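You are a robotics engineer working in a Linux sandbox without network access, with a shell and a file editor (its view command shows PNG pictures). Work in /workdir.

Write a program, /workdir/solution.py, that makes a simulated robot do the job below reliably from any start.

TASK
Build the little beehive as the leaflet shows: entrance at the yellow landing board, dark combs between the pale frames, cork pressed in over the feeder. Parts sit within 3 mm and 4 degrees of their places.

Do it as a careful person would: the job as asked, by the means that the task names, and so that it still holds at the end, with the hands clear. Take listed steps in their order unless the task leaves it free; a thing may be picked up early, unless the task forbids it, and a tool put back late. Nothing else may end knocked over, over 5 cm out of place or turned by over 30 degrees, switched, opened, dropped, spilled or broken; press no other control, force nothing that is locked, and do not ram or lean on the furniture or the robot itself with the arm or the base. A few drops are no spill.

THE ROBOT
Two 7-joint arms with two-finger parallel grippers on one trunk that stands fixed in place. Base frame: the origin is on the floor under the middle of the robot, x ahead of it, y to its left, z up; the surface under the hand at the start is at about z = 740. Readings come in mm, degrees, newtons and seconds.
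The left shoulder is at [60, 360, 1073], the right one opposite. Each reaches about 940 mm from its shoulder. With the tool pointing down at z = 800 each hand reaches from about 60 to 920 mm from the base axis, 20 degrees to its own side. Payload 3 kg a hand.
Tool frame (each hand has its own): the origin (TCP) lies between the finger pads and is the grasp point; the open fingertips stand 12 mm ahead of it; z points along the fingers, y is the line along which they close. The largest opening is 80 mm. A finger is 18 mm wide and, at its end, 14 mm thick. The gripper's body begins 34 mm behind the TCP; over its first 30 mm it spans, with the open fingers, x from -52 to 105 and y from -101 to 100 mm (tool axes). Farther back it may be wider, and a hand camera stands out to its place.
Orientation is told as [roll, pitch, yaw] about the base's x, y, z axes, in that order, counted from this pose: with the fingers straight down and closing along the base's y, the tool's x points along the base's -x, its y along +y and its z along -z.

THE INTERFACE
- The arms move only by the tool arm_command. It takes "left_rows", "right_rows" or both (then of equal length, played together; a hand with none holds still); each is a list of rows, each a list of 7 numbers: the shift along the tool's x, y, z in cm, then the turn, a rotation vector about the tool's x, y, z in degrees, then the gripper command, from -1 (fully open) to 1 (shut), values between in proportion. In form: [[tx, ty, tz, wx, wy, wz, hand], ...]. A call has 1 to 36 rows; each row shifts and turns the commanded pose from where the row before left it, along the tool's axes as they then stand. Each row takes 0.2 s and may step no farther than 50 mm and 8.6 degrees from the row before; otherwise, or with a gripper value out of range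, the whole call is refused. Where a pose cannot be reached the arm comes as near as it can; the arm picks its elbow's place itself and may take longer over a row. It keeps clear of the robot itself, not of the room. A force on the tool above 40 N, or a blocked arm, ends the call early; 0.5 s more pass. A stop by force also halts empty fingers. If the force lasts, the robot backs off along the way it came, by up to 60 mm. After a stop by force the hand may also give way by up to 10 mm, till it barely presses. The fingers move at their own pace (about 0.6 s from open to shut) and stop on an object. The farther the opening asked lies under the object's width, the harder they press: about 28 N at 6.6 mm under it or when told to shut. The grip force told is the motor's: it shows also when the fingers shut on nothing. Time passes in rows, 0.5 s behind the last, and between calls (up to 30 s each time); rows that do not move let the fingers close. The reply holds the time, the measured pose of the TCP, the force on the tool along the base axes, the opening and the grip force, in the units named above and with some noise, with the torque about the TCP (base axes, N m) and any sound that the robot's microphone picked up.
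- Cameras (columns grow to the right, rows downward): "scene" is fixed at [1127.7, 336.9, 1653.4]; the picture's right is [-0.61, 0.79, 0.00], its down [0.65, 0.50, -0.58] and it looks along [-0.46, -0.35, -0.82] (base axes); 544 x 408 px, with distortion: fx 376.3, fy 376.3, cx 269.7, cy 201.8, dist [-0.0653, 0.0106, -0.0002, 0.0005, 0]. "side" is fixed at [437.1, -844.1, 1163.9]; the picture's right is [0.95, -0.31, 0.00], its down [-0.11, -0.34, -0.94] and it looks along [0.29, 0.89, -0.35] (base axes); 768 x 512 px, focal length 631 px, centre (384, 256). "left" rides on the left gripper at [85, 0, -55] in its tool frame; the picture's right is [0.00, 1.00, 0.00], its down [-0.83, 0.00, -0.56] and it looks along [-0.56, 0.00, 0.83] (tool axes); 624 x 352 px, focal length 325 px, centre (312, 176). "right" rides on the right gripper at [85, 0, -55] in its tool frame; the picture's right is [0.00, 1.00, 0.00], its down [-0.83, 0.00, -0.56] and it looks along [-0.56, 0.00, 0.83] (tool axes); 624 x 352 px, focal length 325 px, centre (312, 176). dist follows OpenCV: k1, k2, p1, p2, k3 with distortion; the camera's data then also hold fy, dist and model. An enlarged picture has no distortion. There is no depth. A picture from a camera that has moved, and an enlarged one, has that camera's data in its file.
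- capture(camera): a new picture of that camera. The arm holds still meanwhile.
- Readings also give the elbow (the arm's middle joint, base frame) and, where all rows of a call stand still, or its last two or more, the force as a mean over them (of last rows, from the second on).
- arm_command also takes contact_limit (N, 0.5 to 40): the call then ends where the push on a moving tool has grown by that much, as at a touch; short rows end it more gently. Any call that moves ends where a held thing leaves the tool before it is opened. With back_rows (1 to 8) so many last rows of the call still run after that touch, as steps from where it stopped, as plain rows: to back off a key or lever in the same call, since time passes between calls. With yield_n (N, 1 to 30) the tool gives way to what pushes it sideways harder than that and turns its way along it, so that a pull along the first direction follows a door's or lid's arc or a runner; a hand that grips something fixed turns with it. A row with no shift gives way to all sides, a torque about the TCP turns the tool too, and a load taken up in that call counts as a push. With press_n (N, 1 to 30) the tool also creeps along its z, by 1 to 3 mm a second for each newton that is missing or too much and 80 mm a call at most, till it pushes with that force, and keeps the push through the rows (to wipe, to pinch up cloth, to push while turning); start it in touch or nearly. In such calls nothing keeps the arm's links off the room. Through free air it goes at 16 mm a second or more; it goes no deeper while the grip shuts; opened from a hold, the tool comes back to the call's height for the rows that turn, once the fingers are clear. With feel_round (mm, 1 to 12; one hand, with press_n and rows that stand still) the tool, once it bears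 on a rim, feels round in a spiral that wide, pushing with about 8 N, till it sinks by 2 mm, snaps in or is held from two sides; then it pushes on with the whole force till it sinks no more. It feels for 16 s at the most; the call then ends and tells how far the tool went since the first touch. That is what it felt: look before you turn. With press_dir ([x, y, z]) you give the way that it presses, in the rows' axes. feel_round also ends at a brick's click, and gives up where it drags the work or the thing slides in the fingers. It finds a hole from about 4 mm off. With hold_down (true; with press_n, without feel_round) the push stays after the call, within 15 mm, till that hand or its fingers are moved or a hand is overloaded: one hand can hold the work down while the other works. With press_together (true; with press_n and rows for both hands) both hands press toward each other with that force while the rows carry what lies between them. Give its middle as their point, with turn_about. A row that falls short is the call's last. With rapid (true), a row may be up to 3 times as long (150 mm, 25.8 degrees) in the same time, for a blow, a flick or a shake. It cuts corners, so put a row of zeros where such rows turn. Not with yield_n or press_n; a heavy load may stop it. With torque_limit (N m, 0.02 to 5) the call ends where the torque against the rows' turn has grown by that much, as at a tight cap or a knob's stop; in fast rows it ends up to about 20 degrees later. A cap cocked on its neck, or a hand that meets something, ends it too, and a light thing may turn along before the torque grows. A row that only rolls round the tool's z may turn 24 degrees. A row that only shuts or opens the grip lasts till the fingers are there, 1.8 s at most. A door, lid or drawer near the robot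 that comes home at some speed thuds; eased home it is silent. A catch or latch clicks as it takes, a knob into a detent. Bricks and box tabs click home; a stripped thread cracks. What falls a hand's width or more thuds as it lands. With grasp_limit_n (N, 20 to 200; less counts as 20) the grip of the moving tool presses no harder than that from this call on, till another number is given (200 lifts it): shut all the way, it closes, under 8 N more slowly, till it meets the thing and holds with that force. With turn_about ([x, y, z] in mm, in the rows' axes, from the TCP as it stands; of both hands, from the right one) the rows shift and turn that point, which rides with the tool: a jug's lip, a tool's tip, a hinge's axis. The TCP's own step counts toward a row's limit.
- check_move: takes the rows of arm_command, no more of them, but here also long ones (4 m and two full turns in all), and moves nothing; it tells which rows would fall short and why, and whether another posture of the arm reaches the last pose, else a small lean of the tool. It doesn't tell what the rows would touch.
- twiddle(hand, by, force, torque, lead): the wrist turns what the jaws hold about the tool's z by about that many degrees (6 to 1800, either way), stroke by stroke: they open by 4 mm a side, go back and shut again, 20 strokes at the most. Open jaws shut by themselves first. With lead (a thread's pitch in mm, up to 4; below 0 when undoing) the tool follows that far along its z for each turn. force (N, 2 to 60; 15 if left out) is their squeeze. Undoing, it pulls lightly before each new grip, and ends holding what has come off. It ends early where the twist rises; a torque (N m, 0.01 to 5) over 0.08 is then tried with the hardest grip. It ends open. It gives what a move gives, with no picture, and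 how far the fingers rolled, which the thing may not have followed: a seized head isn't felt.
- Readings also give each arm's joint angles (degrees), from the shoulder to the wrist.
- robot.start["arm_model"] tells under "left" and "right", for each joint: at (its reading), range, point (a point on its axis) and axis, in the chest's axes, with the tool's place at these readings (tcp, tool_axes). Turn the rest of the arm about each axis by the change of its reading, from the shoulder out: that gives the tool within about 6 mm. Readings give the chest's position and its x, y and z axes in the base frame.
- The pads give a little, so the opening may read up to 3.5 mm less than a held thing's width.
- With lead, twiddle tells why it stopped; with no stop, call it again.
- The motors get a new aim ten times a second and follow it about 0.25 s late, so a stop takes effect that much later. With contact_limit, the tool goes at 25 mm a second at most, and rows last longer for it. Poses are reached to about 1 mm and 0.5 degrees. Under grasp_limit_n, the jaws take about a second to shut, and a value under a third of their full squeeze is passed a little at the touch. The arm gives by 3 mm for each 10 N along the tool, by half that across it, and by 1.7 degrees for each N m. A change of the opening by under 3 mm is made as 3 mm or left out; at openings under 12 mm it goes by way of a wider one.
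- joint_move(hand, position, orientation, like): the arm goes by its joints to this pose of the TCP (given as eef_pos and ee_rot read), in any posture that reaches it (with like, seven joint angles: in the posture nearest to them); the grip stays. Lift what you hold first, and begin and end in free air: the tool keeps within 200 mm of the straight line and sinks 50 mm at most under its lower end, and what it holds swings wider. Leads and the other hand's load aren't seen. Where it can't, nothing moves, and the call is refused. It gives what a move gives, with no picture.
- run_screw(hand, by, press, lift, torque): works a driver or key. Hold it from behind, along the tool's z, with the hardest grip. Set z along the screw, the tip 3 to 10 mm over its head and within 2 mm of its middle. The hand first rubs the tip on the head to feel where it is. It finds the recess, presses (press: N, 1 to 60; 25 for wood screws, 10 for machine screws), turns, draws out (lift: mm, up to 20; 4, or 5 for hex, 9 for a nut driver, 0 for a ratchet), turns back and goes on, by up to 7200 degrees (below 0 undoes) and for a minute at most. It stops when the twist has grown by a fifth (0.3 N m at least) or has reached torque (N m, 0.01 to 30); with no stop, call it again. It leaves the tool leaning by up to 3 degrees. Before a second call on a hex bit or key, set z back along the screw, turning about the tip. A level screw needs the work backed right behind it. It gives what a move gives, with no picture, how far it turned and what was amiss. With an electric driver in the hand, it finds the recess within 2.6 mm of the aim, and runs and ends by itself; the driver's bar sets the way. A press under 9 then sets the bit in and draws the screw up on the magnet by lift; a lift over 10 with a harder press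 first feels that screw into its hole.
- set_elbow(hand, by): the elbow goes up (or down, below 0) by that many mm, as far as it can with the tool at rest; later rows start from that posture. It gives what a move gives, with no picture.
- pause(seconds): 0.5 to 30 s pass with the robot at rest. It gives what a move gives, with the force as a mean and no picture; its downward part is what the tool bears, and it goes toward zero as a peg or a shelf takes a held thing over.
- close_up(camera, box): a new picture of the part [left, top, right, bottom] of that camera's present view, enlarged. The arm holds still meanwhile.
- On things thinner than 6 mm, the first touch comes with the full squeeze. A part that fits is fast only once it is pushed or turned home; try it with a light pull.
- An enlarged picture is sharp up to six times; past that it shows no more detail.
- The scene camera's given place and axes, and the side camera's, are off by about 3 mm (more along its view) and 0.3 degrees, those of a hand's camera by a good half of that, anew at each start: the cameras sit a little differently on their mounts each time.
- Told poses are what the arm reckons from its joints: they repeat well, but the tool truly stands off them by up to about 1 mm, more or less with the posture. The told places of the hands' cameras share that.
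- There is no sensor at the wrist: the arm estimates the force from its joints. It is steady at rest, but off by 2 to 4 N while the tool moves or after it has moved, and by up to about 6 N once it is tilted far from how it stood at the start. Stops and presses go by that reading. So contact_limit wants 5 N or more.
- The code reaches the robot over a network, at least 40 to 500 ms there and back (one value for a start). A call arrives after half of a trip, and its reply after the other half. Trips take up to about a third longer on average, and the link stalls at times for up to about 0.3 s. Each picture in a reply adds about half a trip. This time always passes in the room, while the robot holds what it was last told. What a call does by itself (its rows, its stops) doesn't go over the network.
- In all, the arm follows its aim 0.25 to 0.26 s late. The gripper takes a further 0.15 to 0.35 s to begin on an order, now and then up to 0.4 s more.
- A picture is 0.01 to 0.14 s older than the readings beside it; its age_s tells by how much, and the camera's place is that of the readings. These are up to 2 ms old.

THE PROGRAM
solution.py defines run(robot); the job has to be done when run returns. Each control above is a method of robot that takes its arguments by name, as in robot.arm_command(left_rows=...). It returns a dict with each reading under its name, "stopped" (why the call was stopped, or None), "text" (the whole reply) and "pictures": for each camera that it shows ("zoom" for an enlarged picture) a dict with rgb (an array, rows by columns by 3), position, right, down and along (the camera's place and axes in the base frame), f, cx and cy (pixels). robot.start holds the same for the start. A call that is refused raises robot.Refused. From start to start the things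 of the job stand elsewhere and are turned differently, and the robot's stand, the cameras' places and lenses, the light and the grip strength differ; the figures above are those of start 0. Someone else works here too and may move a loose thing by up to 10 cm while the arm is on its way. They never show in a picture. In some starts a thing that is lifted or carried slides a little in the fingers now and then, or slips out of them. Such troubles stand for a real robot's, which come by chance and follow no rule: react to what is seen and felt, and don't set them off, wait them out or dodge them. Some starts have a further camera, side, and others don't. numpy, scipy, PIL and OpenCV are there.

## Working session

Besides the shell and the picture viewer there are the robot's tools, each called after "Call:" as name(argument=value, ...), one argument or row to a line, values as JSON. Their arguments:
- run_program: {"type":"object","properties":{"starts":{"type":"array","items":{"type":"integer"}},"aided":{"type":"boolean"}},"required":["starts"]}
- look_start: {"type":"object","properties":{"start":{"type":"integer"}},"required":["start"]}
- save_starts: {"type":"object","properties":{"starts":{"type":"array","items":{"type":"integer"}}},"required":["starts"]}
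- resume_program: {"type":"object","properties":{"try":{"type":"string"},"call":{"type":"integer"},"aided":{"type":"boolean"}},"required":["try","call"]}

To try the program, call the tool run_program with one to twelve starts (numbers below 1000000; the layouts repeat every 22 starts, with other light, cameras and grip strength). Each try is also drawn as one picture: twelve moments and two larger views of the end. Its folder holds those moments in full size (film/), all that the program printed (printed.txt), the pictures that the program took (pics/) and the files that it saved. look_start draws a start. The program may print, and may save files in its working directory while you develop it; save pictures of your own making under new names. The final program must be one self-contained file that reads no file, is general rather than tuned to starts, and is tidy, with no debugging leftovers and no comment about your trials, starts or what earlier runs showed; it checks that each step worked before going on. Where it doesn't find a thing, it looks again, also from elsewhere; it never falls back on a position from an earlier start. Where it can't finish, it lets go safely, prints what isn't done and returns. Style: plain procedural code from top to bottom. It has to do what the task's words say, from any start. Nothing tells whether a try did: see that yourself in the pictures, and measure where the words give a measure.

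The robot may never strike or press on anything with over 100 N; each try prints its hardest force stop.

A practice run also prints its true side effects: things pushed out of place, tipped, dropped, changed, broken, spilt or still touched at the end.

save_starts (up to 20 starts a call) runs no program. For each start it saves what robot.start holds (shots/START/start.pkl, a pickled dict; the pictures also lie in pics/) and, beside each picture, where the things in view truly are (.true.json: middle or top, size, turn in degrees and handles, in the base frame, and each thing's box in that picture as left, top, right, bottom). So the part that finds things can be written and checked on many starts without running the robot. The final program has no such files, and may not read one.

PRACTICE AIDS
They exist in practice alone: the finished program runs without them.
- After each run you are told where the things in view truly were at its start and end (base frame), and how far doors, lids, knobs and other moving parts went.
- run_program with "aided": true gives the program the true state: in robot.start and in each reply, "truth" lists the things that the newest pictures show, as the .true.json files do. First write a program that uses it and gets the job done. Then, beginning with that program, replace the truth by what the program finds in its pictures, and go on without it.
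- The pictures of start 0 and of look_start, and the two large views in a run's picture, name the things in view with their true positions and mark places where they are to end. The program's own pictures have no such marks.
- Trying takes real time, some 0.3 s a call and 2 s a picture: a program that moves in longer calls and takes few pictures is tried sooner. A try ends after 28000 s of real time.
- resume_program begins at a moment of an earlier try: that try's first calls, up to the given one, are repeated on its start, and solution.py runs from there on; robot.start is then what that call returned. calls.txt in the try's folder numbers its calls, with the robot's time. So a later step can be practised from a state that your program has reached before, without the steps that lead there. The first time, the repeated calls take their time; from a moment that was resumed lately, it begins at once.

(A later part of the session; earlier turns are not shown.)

Call:
run_program(
  starts=[1072,1073,1074,1075,1076,1077,1078,1079],
  aided=true,
)

```text
start 1072: the program ran to its end; ended at 278 s after 92 calls; force stops 0; side effects: none; picture: runs/076_start1072/film.png
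truly, at the start (base frame, mm): hive floor middle [859.0, -12.0, 802.0], turned -80.0 degrees; long wall middle [773.0, 308.0, 802.0], turned 94.0 degrees; long wall middle [825.0, 311.0, 802.0], turned 94.0 degrees; entrance wall middle [673.0, 301.0, 802.0], turned -86.0 degrees; vent wall middle [725.0, 305.0, 802.0], turned -86.0 degrees; foundation frame middle [630.0, -403.0, 794.0], turned -5.0 degrees; comb frame middle [643.0, -254.0, 794.0], turned -5.0 degrees; comb frame middle [648.0, -204.0, 794.0], turned -5.0 degrees; foundation frame middle [634.0, -354.0, 794.0], turned -5.0 degrees; frame feeder middle [639.0, -304.0, 794.0], turned -5.0 degrees; inner cover middle [652.0, -11.0, 757.0], turned -87.0 degrees; hive roof middle [820.0, -290.0, 780.0], turned -90.0 degrees; cork middle [575.0, 202.0, 752.0], turned -68.0 degrees; slotted stand middle [751.0, 306.0, 754.0], turned -86.0 degrees; slotted stand middle [639.0, -304.0, 754.0], turned -5.0 degrees
truly, at the end (base frame, mm): hive floor middle [670.0, 29.0, 802.0], turned -100.0 degrees; long wall middle [547.0, 590.0, 741.0], turned 90.0 degrees; long wall middle [825.0, 311.0, 802.0], turned 94.0 degrees; entrance wall middle [673.0, 301.0, 802.0], turned -86.0 degrees; vent wall middle [725.0, 305.0, 802.0], turned -86.0 degrees; foundation frame middle [630.0, -403.0, 794.0], turned -5.0 degrees; comb frame middle [643.0, -254.0, 794.0], turned -5.0 degrees; comb frame middle [648.0, -204.0, 794.0], turned -5.0 degrees; foundation frame middle [634.0, -354.0, 794.0], turned -5.0 degrees; frame feeder middle [639.0, -304.0, 794.0], turned -5.0 degrees; inner cover middle [760.0, 560.0, 757.0], turned -91.0 degrees; hive roof middle [820.0, -290.0, 780.0], turned -90.0 degrees; cork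 middle [575.0, 202.0, 752.0], turned -68.0 degrees
2, entrance wall, vent wall, feeder, comb 1, comb 2, pale frame 1, pale frame 2, cover, cork, roof

start 1073: the program ran to its end; ended at 484 s after 132 calls; force stops 0; side effects: none; picture: runs/076_start1073/film.png
truly, at the start (base frame, mm): hive floor middle [875.0, 1.0, 802.0], turned -78.0 degrees; long wall middle [773.0, 293.0, 802.0], turned 78.0 degrees; long wall middle [824.0, 282.0, 802.0], turned 78.0 degrees; entrance wall middle [675.0, 315.0, 802.0], turned -102.0 degrees; vent wall middle [726.0, 304.0, 802.0], turned -102.0 degrees; foundation frame middle [628.0, -394.0, 794.0], turned -1.0 degrees; comb frame middle [632.0, -244.0, 794.0], turned -1.0 degrees; comb frame middle [633.0, -194.0, 794.0], turned -1.0 degrees; foundation frame middle [629.0, -344.0, 794.0], turned -1.0 degrees; frame feeder middle [630.0, -294.0, 794.0], turned -1.0 degrees; inner cover middle [646.0, -12.0, 757.0], turned -79.0 degrees; hive roof middle [823.0, -331.0, 780.0], turned -90.0 degrees; cork middle [656.0, 182.0, 752.0], turned -98.0 degrees; slotted stand middle [630.0, -294.0, 754.0], turned -1.0 degrees; slotted stand middle [751.0, 298.0, 754.0], turned -102.0 degrees
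truly, at the end (base frame, mm): hive floor middle [658.0, 4.0, 802.0], turned -16.0 degrees; long wall middle [660.0, -61.0, 812.0], turned -16.0 degrees; long wall middle [670.0, 5.0, 768.0], turned 167.0 degrees; entrance wall middle [675.0, 315.0, 802.0], turned -102.0 degrees; vent wall middle [726.0, 304.0, 802.0], turned -102.0 degrees; foundation frame middle [628.0, -394.0, 794.0], turned -1.0 degrees; comb frame middle [632.0, -244.0, 794.0], turned -1.0 degrees; comb frame middle [633.0, -194.0, 794.0], turned -1.0 degrees; foundation frame middle [629.0, -344.0, 794.0], turned -1.0 degrees; frame feeder middle [630.0, -294.0, 794.0], turned -1.0 degrees; inner cover middle [761.0, 560.0, 757.0], turned -90.0 degrees; hive roof middle [823.0, -331.0, 780.0], turned -90.0 degrees; cork middle [656.0, 182.0, 752.0], turned -98.0 degrees
1, entrance wall, vent wall, feeder, comb 1, comb 2, pale frame 1, pale frame 2, cover, cork, roof

start 1074: the program ran to its end; ended at 419 s after 131 calls; force stops 0; side effects: none; picture: runs/076_start1074/film.png
truly, at the start (base frame, mm): hive floor middle [857.0, 0.0, 802.0], turned -89.0 degrees; long wall middle [767.0, 312.0, 802.0], turned 88.0 degrees; long wall middle [819.0, 310.0, 802.0], turned 88.0 degrees; entrance wall middle [667.0, 315.0, 802.0], turned -92.0 degrees; vent wall middle [719.0, 313.0, 802.0], turned -92.0 degrees; foundation frame middle [639.0, -375.0, 794.0], turned 2.0 degrees; comb frame middle [634.0, -225.0, 794.0], turned 2.0 degrees; comb frame middle [632.0, -175.0, 794.0], turned 2.0 degrees; foundation frame middle [637.0, -325.0, 794.0], turned 2.0 degrees; frame feeder middle [635.0, -275.0, 794.0], turned 2.0 degrees; inner cover middle [664.0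, 2.0, 757.0], turned -78.0 degrees; hive roof middle [812.0, -306.0, 780.0], turned -90.0 degrees; cork middle [593.0, 236.0, 752.0], turned -62.0 degrees; slotted stand middle [635.0, -275.0, 754.0], turned 2.0 degrees; slotted stand middle [745.0, 312.0, 754.0], turned -92.0 degrees
truly, at the end (base frame, mm): hive floor middle [670.0, 30.0, 802.0], turned -100.0 degrees; long wall middle [765.0, 319.0, 802.0], turned 88.0 degrees; long wall middle [819.0, 310.0, 802.0], turned 88.0 degrees; entrance wall middle [667.0, 315.0, 802.0], turned -92.0 degrees; vent wall middle [719.0, 313.0, 802.0], turned -92.0 degrees; foundation frame middle [639.0, -375.0, 794.0], turned 2.0 degrees; comb frame middle [634.0, -225.0, 794.0], turned 2.0 degrees; comb frame middle [632.0, -175.0, 794.0], turned 2.0 degrees; foundation frame middle [637.0, -325.0, 794.0], turned 2.0 degrees; frame feeder middle [635.0, -275.0, 794.0], turned 2.0 degrees; inner cover middle [761.0, 561.0, 757.0], turned -91.0 degrees; hive roof middle [812.0, -306.0, 780.0], turned -90.0 degrees; cork middle [593.0, 236.0, 752.0], turned -62.0 degrees
2, entrance wall, vent wall, feeder, comb 1, comb 2, pale frame 1, pale frame 2, cover, cork, roof

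start 1075: the program ran to its end; ended at 273 s after 84 calls; force stops 1, the hardest at 40 N; side effects: hive side is still touched; picture: runs/076_start1075/film.png
truly, at the start (base frame, mm): hive floor middle [868.0, 5.0, 802.0], turned -74.0 degrees; long wall middle [715.0, 311.0, 802.0], turned 76.0 degrees; long wall middle [765.0, 298.0, 802.0], turned 76.0 degrees; entrance wall middle [617.0, 335.0, 802.0], turned -104.0 degrees; vent wall middle [668.0, 323.0, 802.0], turned -104.0 degrees; foundation frame middle [616.0, -410.0, 794.0], turned -3.0 degrees; comb frame middle [625.0, -260.0, 794.0], turned -3.0 degrees; comb frame middle [628.0, -210.0, 794.0], turned -3.0 degrees; foundation frame middle [619.0, -360.0, 794.0], turned -3.0 degrees; frame feeder middle [622.0, -310.0, 794.0], turned -3.0 degrees; inner cover middle [646.0, -2.0, 757.0], turned -83.0 degrees; hive roof middle [828.0, -317.0, 780.0], turned -93.0 degrees; cork middle [601.0, 195.0, 752.0], turned -118.0 degrees; slotted stand middle [622.0, -310.0, 754.0], turned -3.0 degrees; slotted stand middle [693.0, 316.0, 754.0], turned -104.0 degrees
truly, at the end (base frame, mm): hive floor middle [669.0, 28.0, 802.0], turned -100.0 degrees; long wall middle [470.0, 527.0, 1097.0], turned 0.0 degrees; long wall middle [765.0, 298.0, 802.0], turned 76.0 degrees; entrance wall middle [617.0, 335.0, 802.0], turned -104.0 degrees; vent wall middle [668.0, 323.0, 802.0], turned -104.0 degrees; foundation frame middle [616.0, -410.0, 794.0], turned -3.0 degrees; comb frame middle [625.0, -260.0, 794.0], turned -3.0 degrees; comb frame middle [628.0, -210.0, 794.0], turned -3.0 degrees; foundation frame middle [619.0, -360.0, 794.0], turned -3.0 degrees; frame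 feeder middle [622.0, -310.0, 794.0], turned -3.0 degrees; inner cover middle [760.0, 581.0, 757.0], turned -90.0 degrees; hive roof middle [828.0, -317.0, 780.0], turned -93.0 degrees; cork middle [601.0, 195.0, 752.0], turned -118.0 degrees
2, entrance wall, vent wall, feeder, comb 1, comb 2, pale frame 1, pale frame 2, cover, cork, roof

start 1076: the program ran to its end; ended at 258 s after 81 calls; force stops 0; side effects: none; picture: runs/076_start1076/film.png
truly, at the start (base frame, mm): hive floor middle [863.0, -11.0, 802.0], turned -91.0 degrees; long wall middle [811.0, 290.0, 802.0], turned 95.0 degrees; long wall middle [863.0, 295.0, 802.0], turned 95.0 degrees; entrance wall middle [711.0, 282.0, 802.0], turned -85.0 degrees; vent wall middle [763.0, 286.0, 802.0], turned -85.0 degrees; foundation frame middle [626.0, -378.0, 794.0], turned 0.0 degrees; comb frame middle [627.0, -228.0, 794.0], turned 0.0 degrees; comb frame middle [627.0, -178.0, 794.0], turned 0.0 degrees; foundation frame middle [626.0, -328.0, 794.0], turned 0.0 degrees; frame feeder middle [626.0, -278.0, 794.0], turned 0.0 degrees; inner cover middle [654.0, 12.0, 757.0], turned -82.0 degrees; hive roof middle [807.0, -283.0, 780.0], turned -91.0 degrees; cork middle [627.0, 175.0, 752.0], turned -109.0 degrees; slotted stand middle [789.0, 288.0, 754.0], turned -85.0 degrees; slotted stand middle [626.0, -278.0, 754.0], turned 0.0 degrees
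truly, at the end (base frame, mm): hive floor middle [690.0, 19.0, 802.0], turned -100.0 degrees; long wall middle [604.0, 530.0, 792.0], turned -90.0 degrees; long wall middle [863.0, 295.0, 802.0], turned 95.0 degrees; entrance wall middle [711.0, 282.0, 802.0], turned -85.0 degrees; vent wall middle [763.0, 286.0, 802.0], turned -85.0 degrees; foundation frame middle [626.0, -378.0, 794.0], turned 0.0 degrees; comb frame middle [627.0, -228.0, 794.0], turned 0.0 degrees; comb frame middle [627.0, -178.0, 794.0], turned 0.0 degrees; foundation frame middle [626.0, -328.0, 794.0], turned 0.0 degrees; frame feeder middle [626.0, -278.0, 794.0], turned 0.0 degrees; inner cover middle [760.0, 541.0, 757.0], turned -90.0 degrees; hive roof middle [807.0, -283.0, 780.0], turned -91.0 degrees; cork middle [627.0, 175.0, 752.0], turned -109.0 degrees
2, entrance wall, vent wall, feeder, comb 1, comb 2, pale frame 1, pale frame 2, cover, cork, roof

start 1077: the program ran to its end; ended at 256 s after 81 calls; force stops 0; side effects: hive side on the floor; picture: runs/076_start1077/film.png
truly, at the start (base frame, mm): hive floor middle [881.0, 12.0, 802.0], turned -97.0 degrees; long wall middle [804.0, 336.0, 802.0], turned 90.0 degrees; long wall middle [856.0, 336.0, 802.0], turned 90.0 degrees; entrance wall middle [703.0, 336.0, 802.0], turned -90.0 degrees; vent wall middle [755.0, 336.0, 802.0], turned -90.0 degrees; foundation frame middle [622.0, -364.0, 794.0], turned 1.0 degrees; comb frame middle [619.0, -214.0, 794.0], turned 1.0 degrees; comb frame middle [618.0, -164.0, 794.0], turned 1.0 degrees; foundation frame middle [621.0, -314.0, 794.0], turned 1.0 degrees; frame feeder middle [620.0, -264.0, 794.0], turned 1.0 degrees; inner cover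 middle [693.0, -6.0, 757.0], turned -88.0 degrees; hive roof middle [860.0, -308.0, 780.0], turned -87.0 degrees; cork middle [572.0, 147.0, 752.0], turned -96.0 degrees; slotted stand middle [620.0, -264.0, 754.0], turned 1.0 degrees; slotted stand middle [781.0, 336.0, 754.0], turned -90.0 degrees
truly, at the end (base frame, mm): hive floor middle [690.0, 28.0, 802.0], turned -100.0 degrees; long wall middle [728.0, 1391.0, 8.0], turned -7.0 degrees; long wall middle [856.0, 336.0, 802.0], turned 90.0 degrees; entrance wall middle [703.0, 336.0, 802.0], turned -90.0 degrees; vent wall middle [755.0, 336.0, 802.0], turned -90.0 degrees; foundation frame middle [622.0, -364.0, 794.0], turned 1.0 degrees; comb frame middle [619.0, -214.0, 794.0], turned 1.0 degrees; comb frame middle [618.0, -164.0, 794.0], turned 1.0 degrees; foundation frame middle [621.0, -314.0, 794.0], turned 1.0 degrees; frame feeder middle [620.0, -264.0, 794.0], turned 1.0 degrees; inner cover middle [760.0, 559.0, 757.0], turned 0.0 degrees; hive roof middle [860.0, -308.0, 780.0], turned -87.0 degrees; cork middle [572.0, 147.0, 752.0], turned -96.0 degrees
2, entrance wall, vent wall, feeder, comb 1, comb 2, pale frame 1, pale frame 2, cover, cork, roof

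start 1078: the program ran to its end; ended at 287 s after 88 calls; force stops 0; side effects: hive side on the floor; picture: runs/076_start1078/film.png
truly, at the start (base frame, mm): hive floor middle [846.0, 10.0, 802.0], turned -96.0 degrees; long wall middle [729.0, 327.0, 802.0], turned 115.0 degrees; long wall middle [777.0, 349.0, 802.0], turned 115.0 degrees; entrance wall middle [638.0, 285.0, 802.0], turned -65.0 degrees; vent wall middle [685.0, 307.0, 802.0], turned -65.0 degrees; foundation frame middle [616.0, -391.0, 794.0], turned -5.0 degrees; comb frame middle [628.0, -241.0, 794.0], turned -5.0 degrees; comb frame middle [632.0, -191.0, 794.0], turned -5.0 degrees; foundation frame middle [620.0, -341.0, 794.0], turned -5.0 degrees; frame feeder middle [624.0, -291.0, 794.0], turned -5.0 degrees; inner cover middle [644.0, 11.0, 757.0], turned -82.0 degrees; hive roof middle [828.0, -302.0, 780.0], turned -90.0 degrees; cork middle [705.0, 164.0, 752.0], turned -85.0 degrees; slotted stand middle [624.0, -291.0, 754.0], turned -5.0 degrees; slotted stand middle [709.0, 318.0, 754.0], turned -65.0 degrees
truly, at the end (base frame, mm): hive floor middle [669.0, -1.0, 802.0], turned -100.0 degrees; long wall middle [306.0, 543.0, 6.0], turned 107.0 degrees; long wall middle [777.0, 349.0, 802.0], turned 115.0 degrees; entrance wall middle [638.0, 285.0, 802.0], turned -65.0 degrees; vent wall middle [685.0, 307.0, 802.0], turned -65.0 degrees; foundation frame middle [616.0, -391.0, 794.0], turned -5.0 degrees; comb frame middle [628.0, -241.0, 794.0], turned -5.0 degrees; comb frame middle [632.0, -191.0, 794.0], turned -5.0 degrees; foundation frame middle [620.0, -341.0, 794.0], turned -5.0 degrees; frame feeder middle [624.0, -291.0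, 794.0], turned -5.0 degrees; inner cover middle [760.0, 581.0, 757.0], turned 0.0 degrees; hive roof middle [828.0, -302.0, 780.0], turned -90.0 degrees; cork middle [705.0, 164.0, 752.0], turned -85.0 degrees
2, entrance wall, vent wall, feeder, comb 1, comb 2, pale frame 1, pale frame 2, cover, cork, roof

start 1079: the program ran to its end; ended at 274 s after 81 calls; force stops 0; side effects: none; picture: runs/076_start1079/film.png
truly, at the start (base frame, mm): hive floor middle [854.0, 30.0, 802.0], turned -106.0 degrees; long wall middle [796.0, 333.0, 802.0], turned 114.0 degrees; long wall middle [844.0, 353.0, 802.0], turned 114.0 degrees; entrance wall middle [704.0, 292.0, 802.0], turned -66.0 degrees; vent wall middle [752.0, 313.0, 802.0], turned -66.0 degrees; foundation frame middle [628.0, -435.0, 794.0], turned -4.0 degrees; comb frame middle [639.0, -285.0, 794.0], turned -4.0 degrees; comb frame middle [642.0, -236.0, 794.0], turned -4.0 degrees; foundation frame middle [632.0, -385.0, 794.0], turned -4.0 degrees; frame feeder middle [635.0, -335.0, 794.0], turned -4.0 degrees; inner cover middle [635.0, -11.0, 757.0], turned -94.0 degrees; hive roof middle [856.0, -269.0, 780.0], turned -93.0 degrees; cork middle [627.0, 196.0, 752.0], turned -92.0 degrees; slotted stand middle [635.0, -335.0, 754.0], turned -4.0 degrees; slotted stand middle [776.0, 324.0, 754.0], turned -66.0 degrees
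truly, at the end (base frame, mm): hive floor middle [669.0, 18.0, 802.0], turned -100.0 degrees; long wall middle [755.0, 557.0, 754.0], turned 90.0 degrees; long wall middle [844.0, 353.0, 802.0], turned 114.0 degrees; entrance wall middle [704.0, 292.0, 802.0], turned -66.0 degrees; vent wall middle [752.0, 313.0, 802.0], turned -66.0 degrees; foundation frame middle [628.0, -435.0, 794.0], turned -4.0 degrees; comb frame middle [639.0, -285.0, 794.0], turned -4.0 degrees; comb frame middle [642.0, -236.0, 794.0], turned -4.0 degrees; foundation frame middle [632.0, -385.0, 794.0], turned -4.0 degrees; frame feeder middle [635.0, -335.0, 794.0], turned -4.0 degrees; inner cover middle [681.0, 579.0, 757.0], turned -90.0 degrees; hive roof middle [856.0, -269.0, 780.0], turned -93.0 degrees; cork middle [627.0, 196.0, 752.0], turned -92.0 degrees
2, entrance wall, vent wall, feeder, comb 1, comb 2, pale frame 1, pale frame 2, cover, cork, roof
```

```bash
cd /workdir && ls && wc -l src/* final_073.py solution.py
```

```text
again.sh
build.sh
cams.py
chk.py
cols.py
cols2.py
cols3.py
cols4.py
core.py
dev.py
drops.py
ends047.txt
ends073.txt
exp
final.py
final_040.py
final_047.py
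final_063.py
final_073.py
fit_floor.py
fit_rest.py
fit_u.py
gains.py
kin.py
leaf.py
lg.sh
lib0.py
loop.sh
margins.py
mkexp.sh
mktruth.py
mont.py
mos.py
oldstate.py
opts.py
ov.py
pics
rec.sh
replay.py
runs
shcase.py
shots
solution.py
solution_main.py
src
src_ctx10
src_ctx11
src_ctx12
src_ctx14
src_ctx3
src_ctx4
src_ctx5
src_ctx6
src_ctx7
src_ctx8
src_ctx9
start0
tab.py
tcase.py
tconf.py
tile.py
tin.py
tl.py
tloose.py
tplan.py
truthlib.py
tsearch.py
tsnap.py
tsurvey.py
v
views.py
vt.py
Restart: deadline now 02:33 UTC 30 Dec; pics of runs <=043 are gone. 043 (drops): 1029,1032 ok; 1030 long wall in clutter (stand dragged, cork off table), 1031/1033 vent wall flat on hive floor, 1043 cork
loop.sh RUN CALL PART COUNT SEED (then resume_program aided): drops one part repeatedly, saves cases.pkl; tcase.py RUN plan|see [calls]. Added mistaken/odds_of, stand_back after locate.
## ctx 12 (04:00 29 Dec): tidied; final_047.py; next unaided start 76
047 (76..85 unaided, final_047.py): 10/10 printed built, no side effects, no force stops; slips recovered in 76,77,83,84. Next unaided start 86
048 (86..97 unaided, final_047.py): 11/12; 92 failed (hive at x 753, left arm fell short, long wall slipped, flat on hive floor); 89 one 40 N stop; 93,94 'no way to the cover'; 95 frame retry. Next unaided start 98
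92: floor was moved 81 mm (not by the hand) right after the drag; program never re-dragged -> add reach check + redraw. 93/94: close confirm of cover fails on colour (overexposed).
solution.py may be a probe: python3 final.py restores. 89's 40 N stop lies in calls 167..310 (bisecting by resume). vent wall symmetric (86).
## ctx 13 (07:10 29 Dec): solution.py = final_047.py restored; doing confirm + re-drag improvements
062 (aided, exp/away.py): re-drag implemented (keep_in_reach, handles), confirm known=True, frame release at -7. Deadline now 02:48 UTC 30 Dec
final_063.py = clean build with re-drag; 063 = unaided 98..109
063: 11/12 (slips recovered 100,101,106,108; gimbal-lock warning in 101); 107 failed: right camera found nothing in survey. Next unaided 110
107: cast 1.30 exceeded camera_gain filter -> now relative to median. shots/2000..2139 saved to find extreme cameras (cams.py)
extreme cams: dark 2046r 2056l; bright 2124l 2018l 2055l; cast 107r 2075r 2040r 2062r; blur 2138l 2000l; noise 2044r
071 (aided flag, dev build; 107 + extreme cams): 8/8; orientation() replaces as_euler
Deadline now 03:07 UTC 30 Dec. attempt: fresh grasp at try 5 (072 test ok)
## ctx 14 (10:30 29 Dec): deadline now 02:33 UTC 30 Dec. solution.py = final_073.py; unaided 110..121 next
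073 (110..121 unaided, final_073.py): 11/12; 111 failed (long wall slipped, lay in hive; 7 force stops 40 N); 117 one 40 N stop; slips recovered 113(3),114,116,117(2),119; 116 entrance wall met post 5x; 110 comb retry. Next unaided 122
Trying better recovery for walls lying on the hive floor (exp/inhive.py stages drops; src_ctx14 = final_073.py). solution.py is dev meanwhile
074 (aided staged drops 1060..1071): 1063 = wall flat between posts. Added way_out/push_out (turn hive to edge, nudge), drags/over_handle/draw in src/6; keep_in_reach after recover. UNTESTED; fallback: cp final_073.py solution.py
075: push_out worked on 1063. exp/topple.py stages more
    77 src/1_head.py
   225 src/2_shapes.py
   467 src/3_vision.py
   340 src/4_motion.py
   208 src/5_find.py
   176 src/6_take.py
   495 src/7_recover.py
   335 src/8_steps.py
   104 src/9_dev.py
  2230 final_073.py
  2481 solution.py
  7138 total
```

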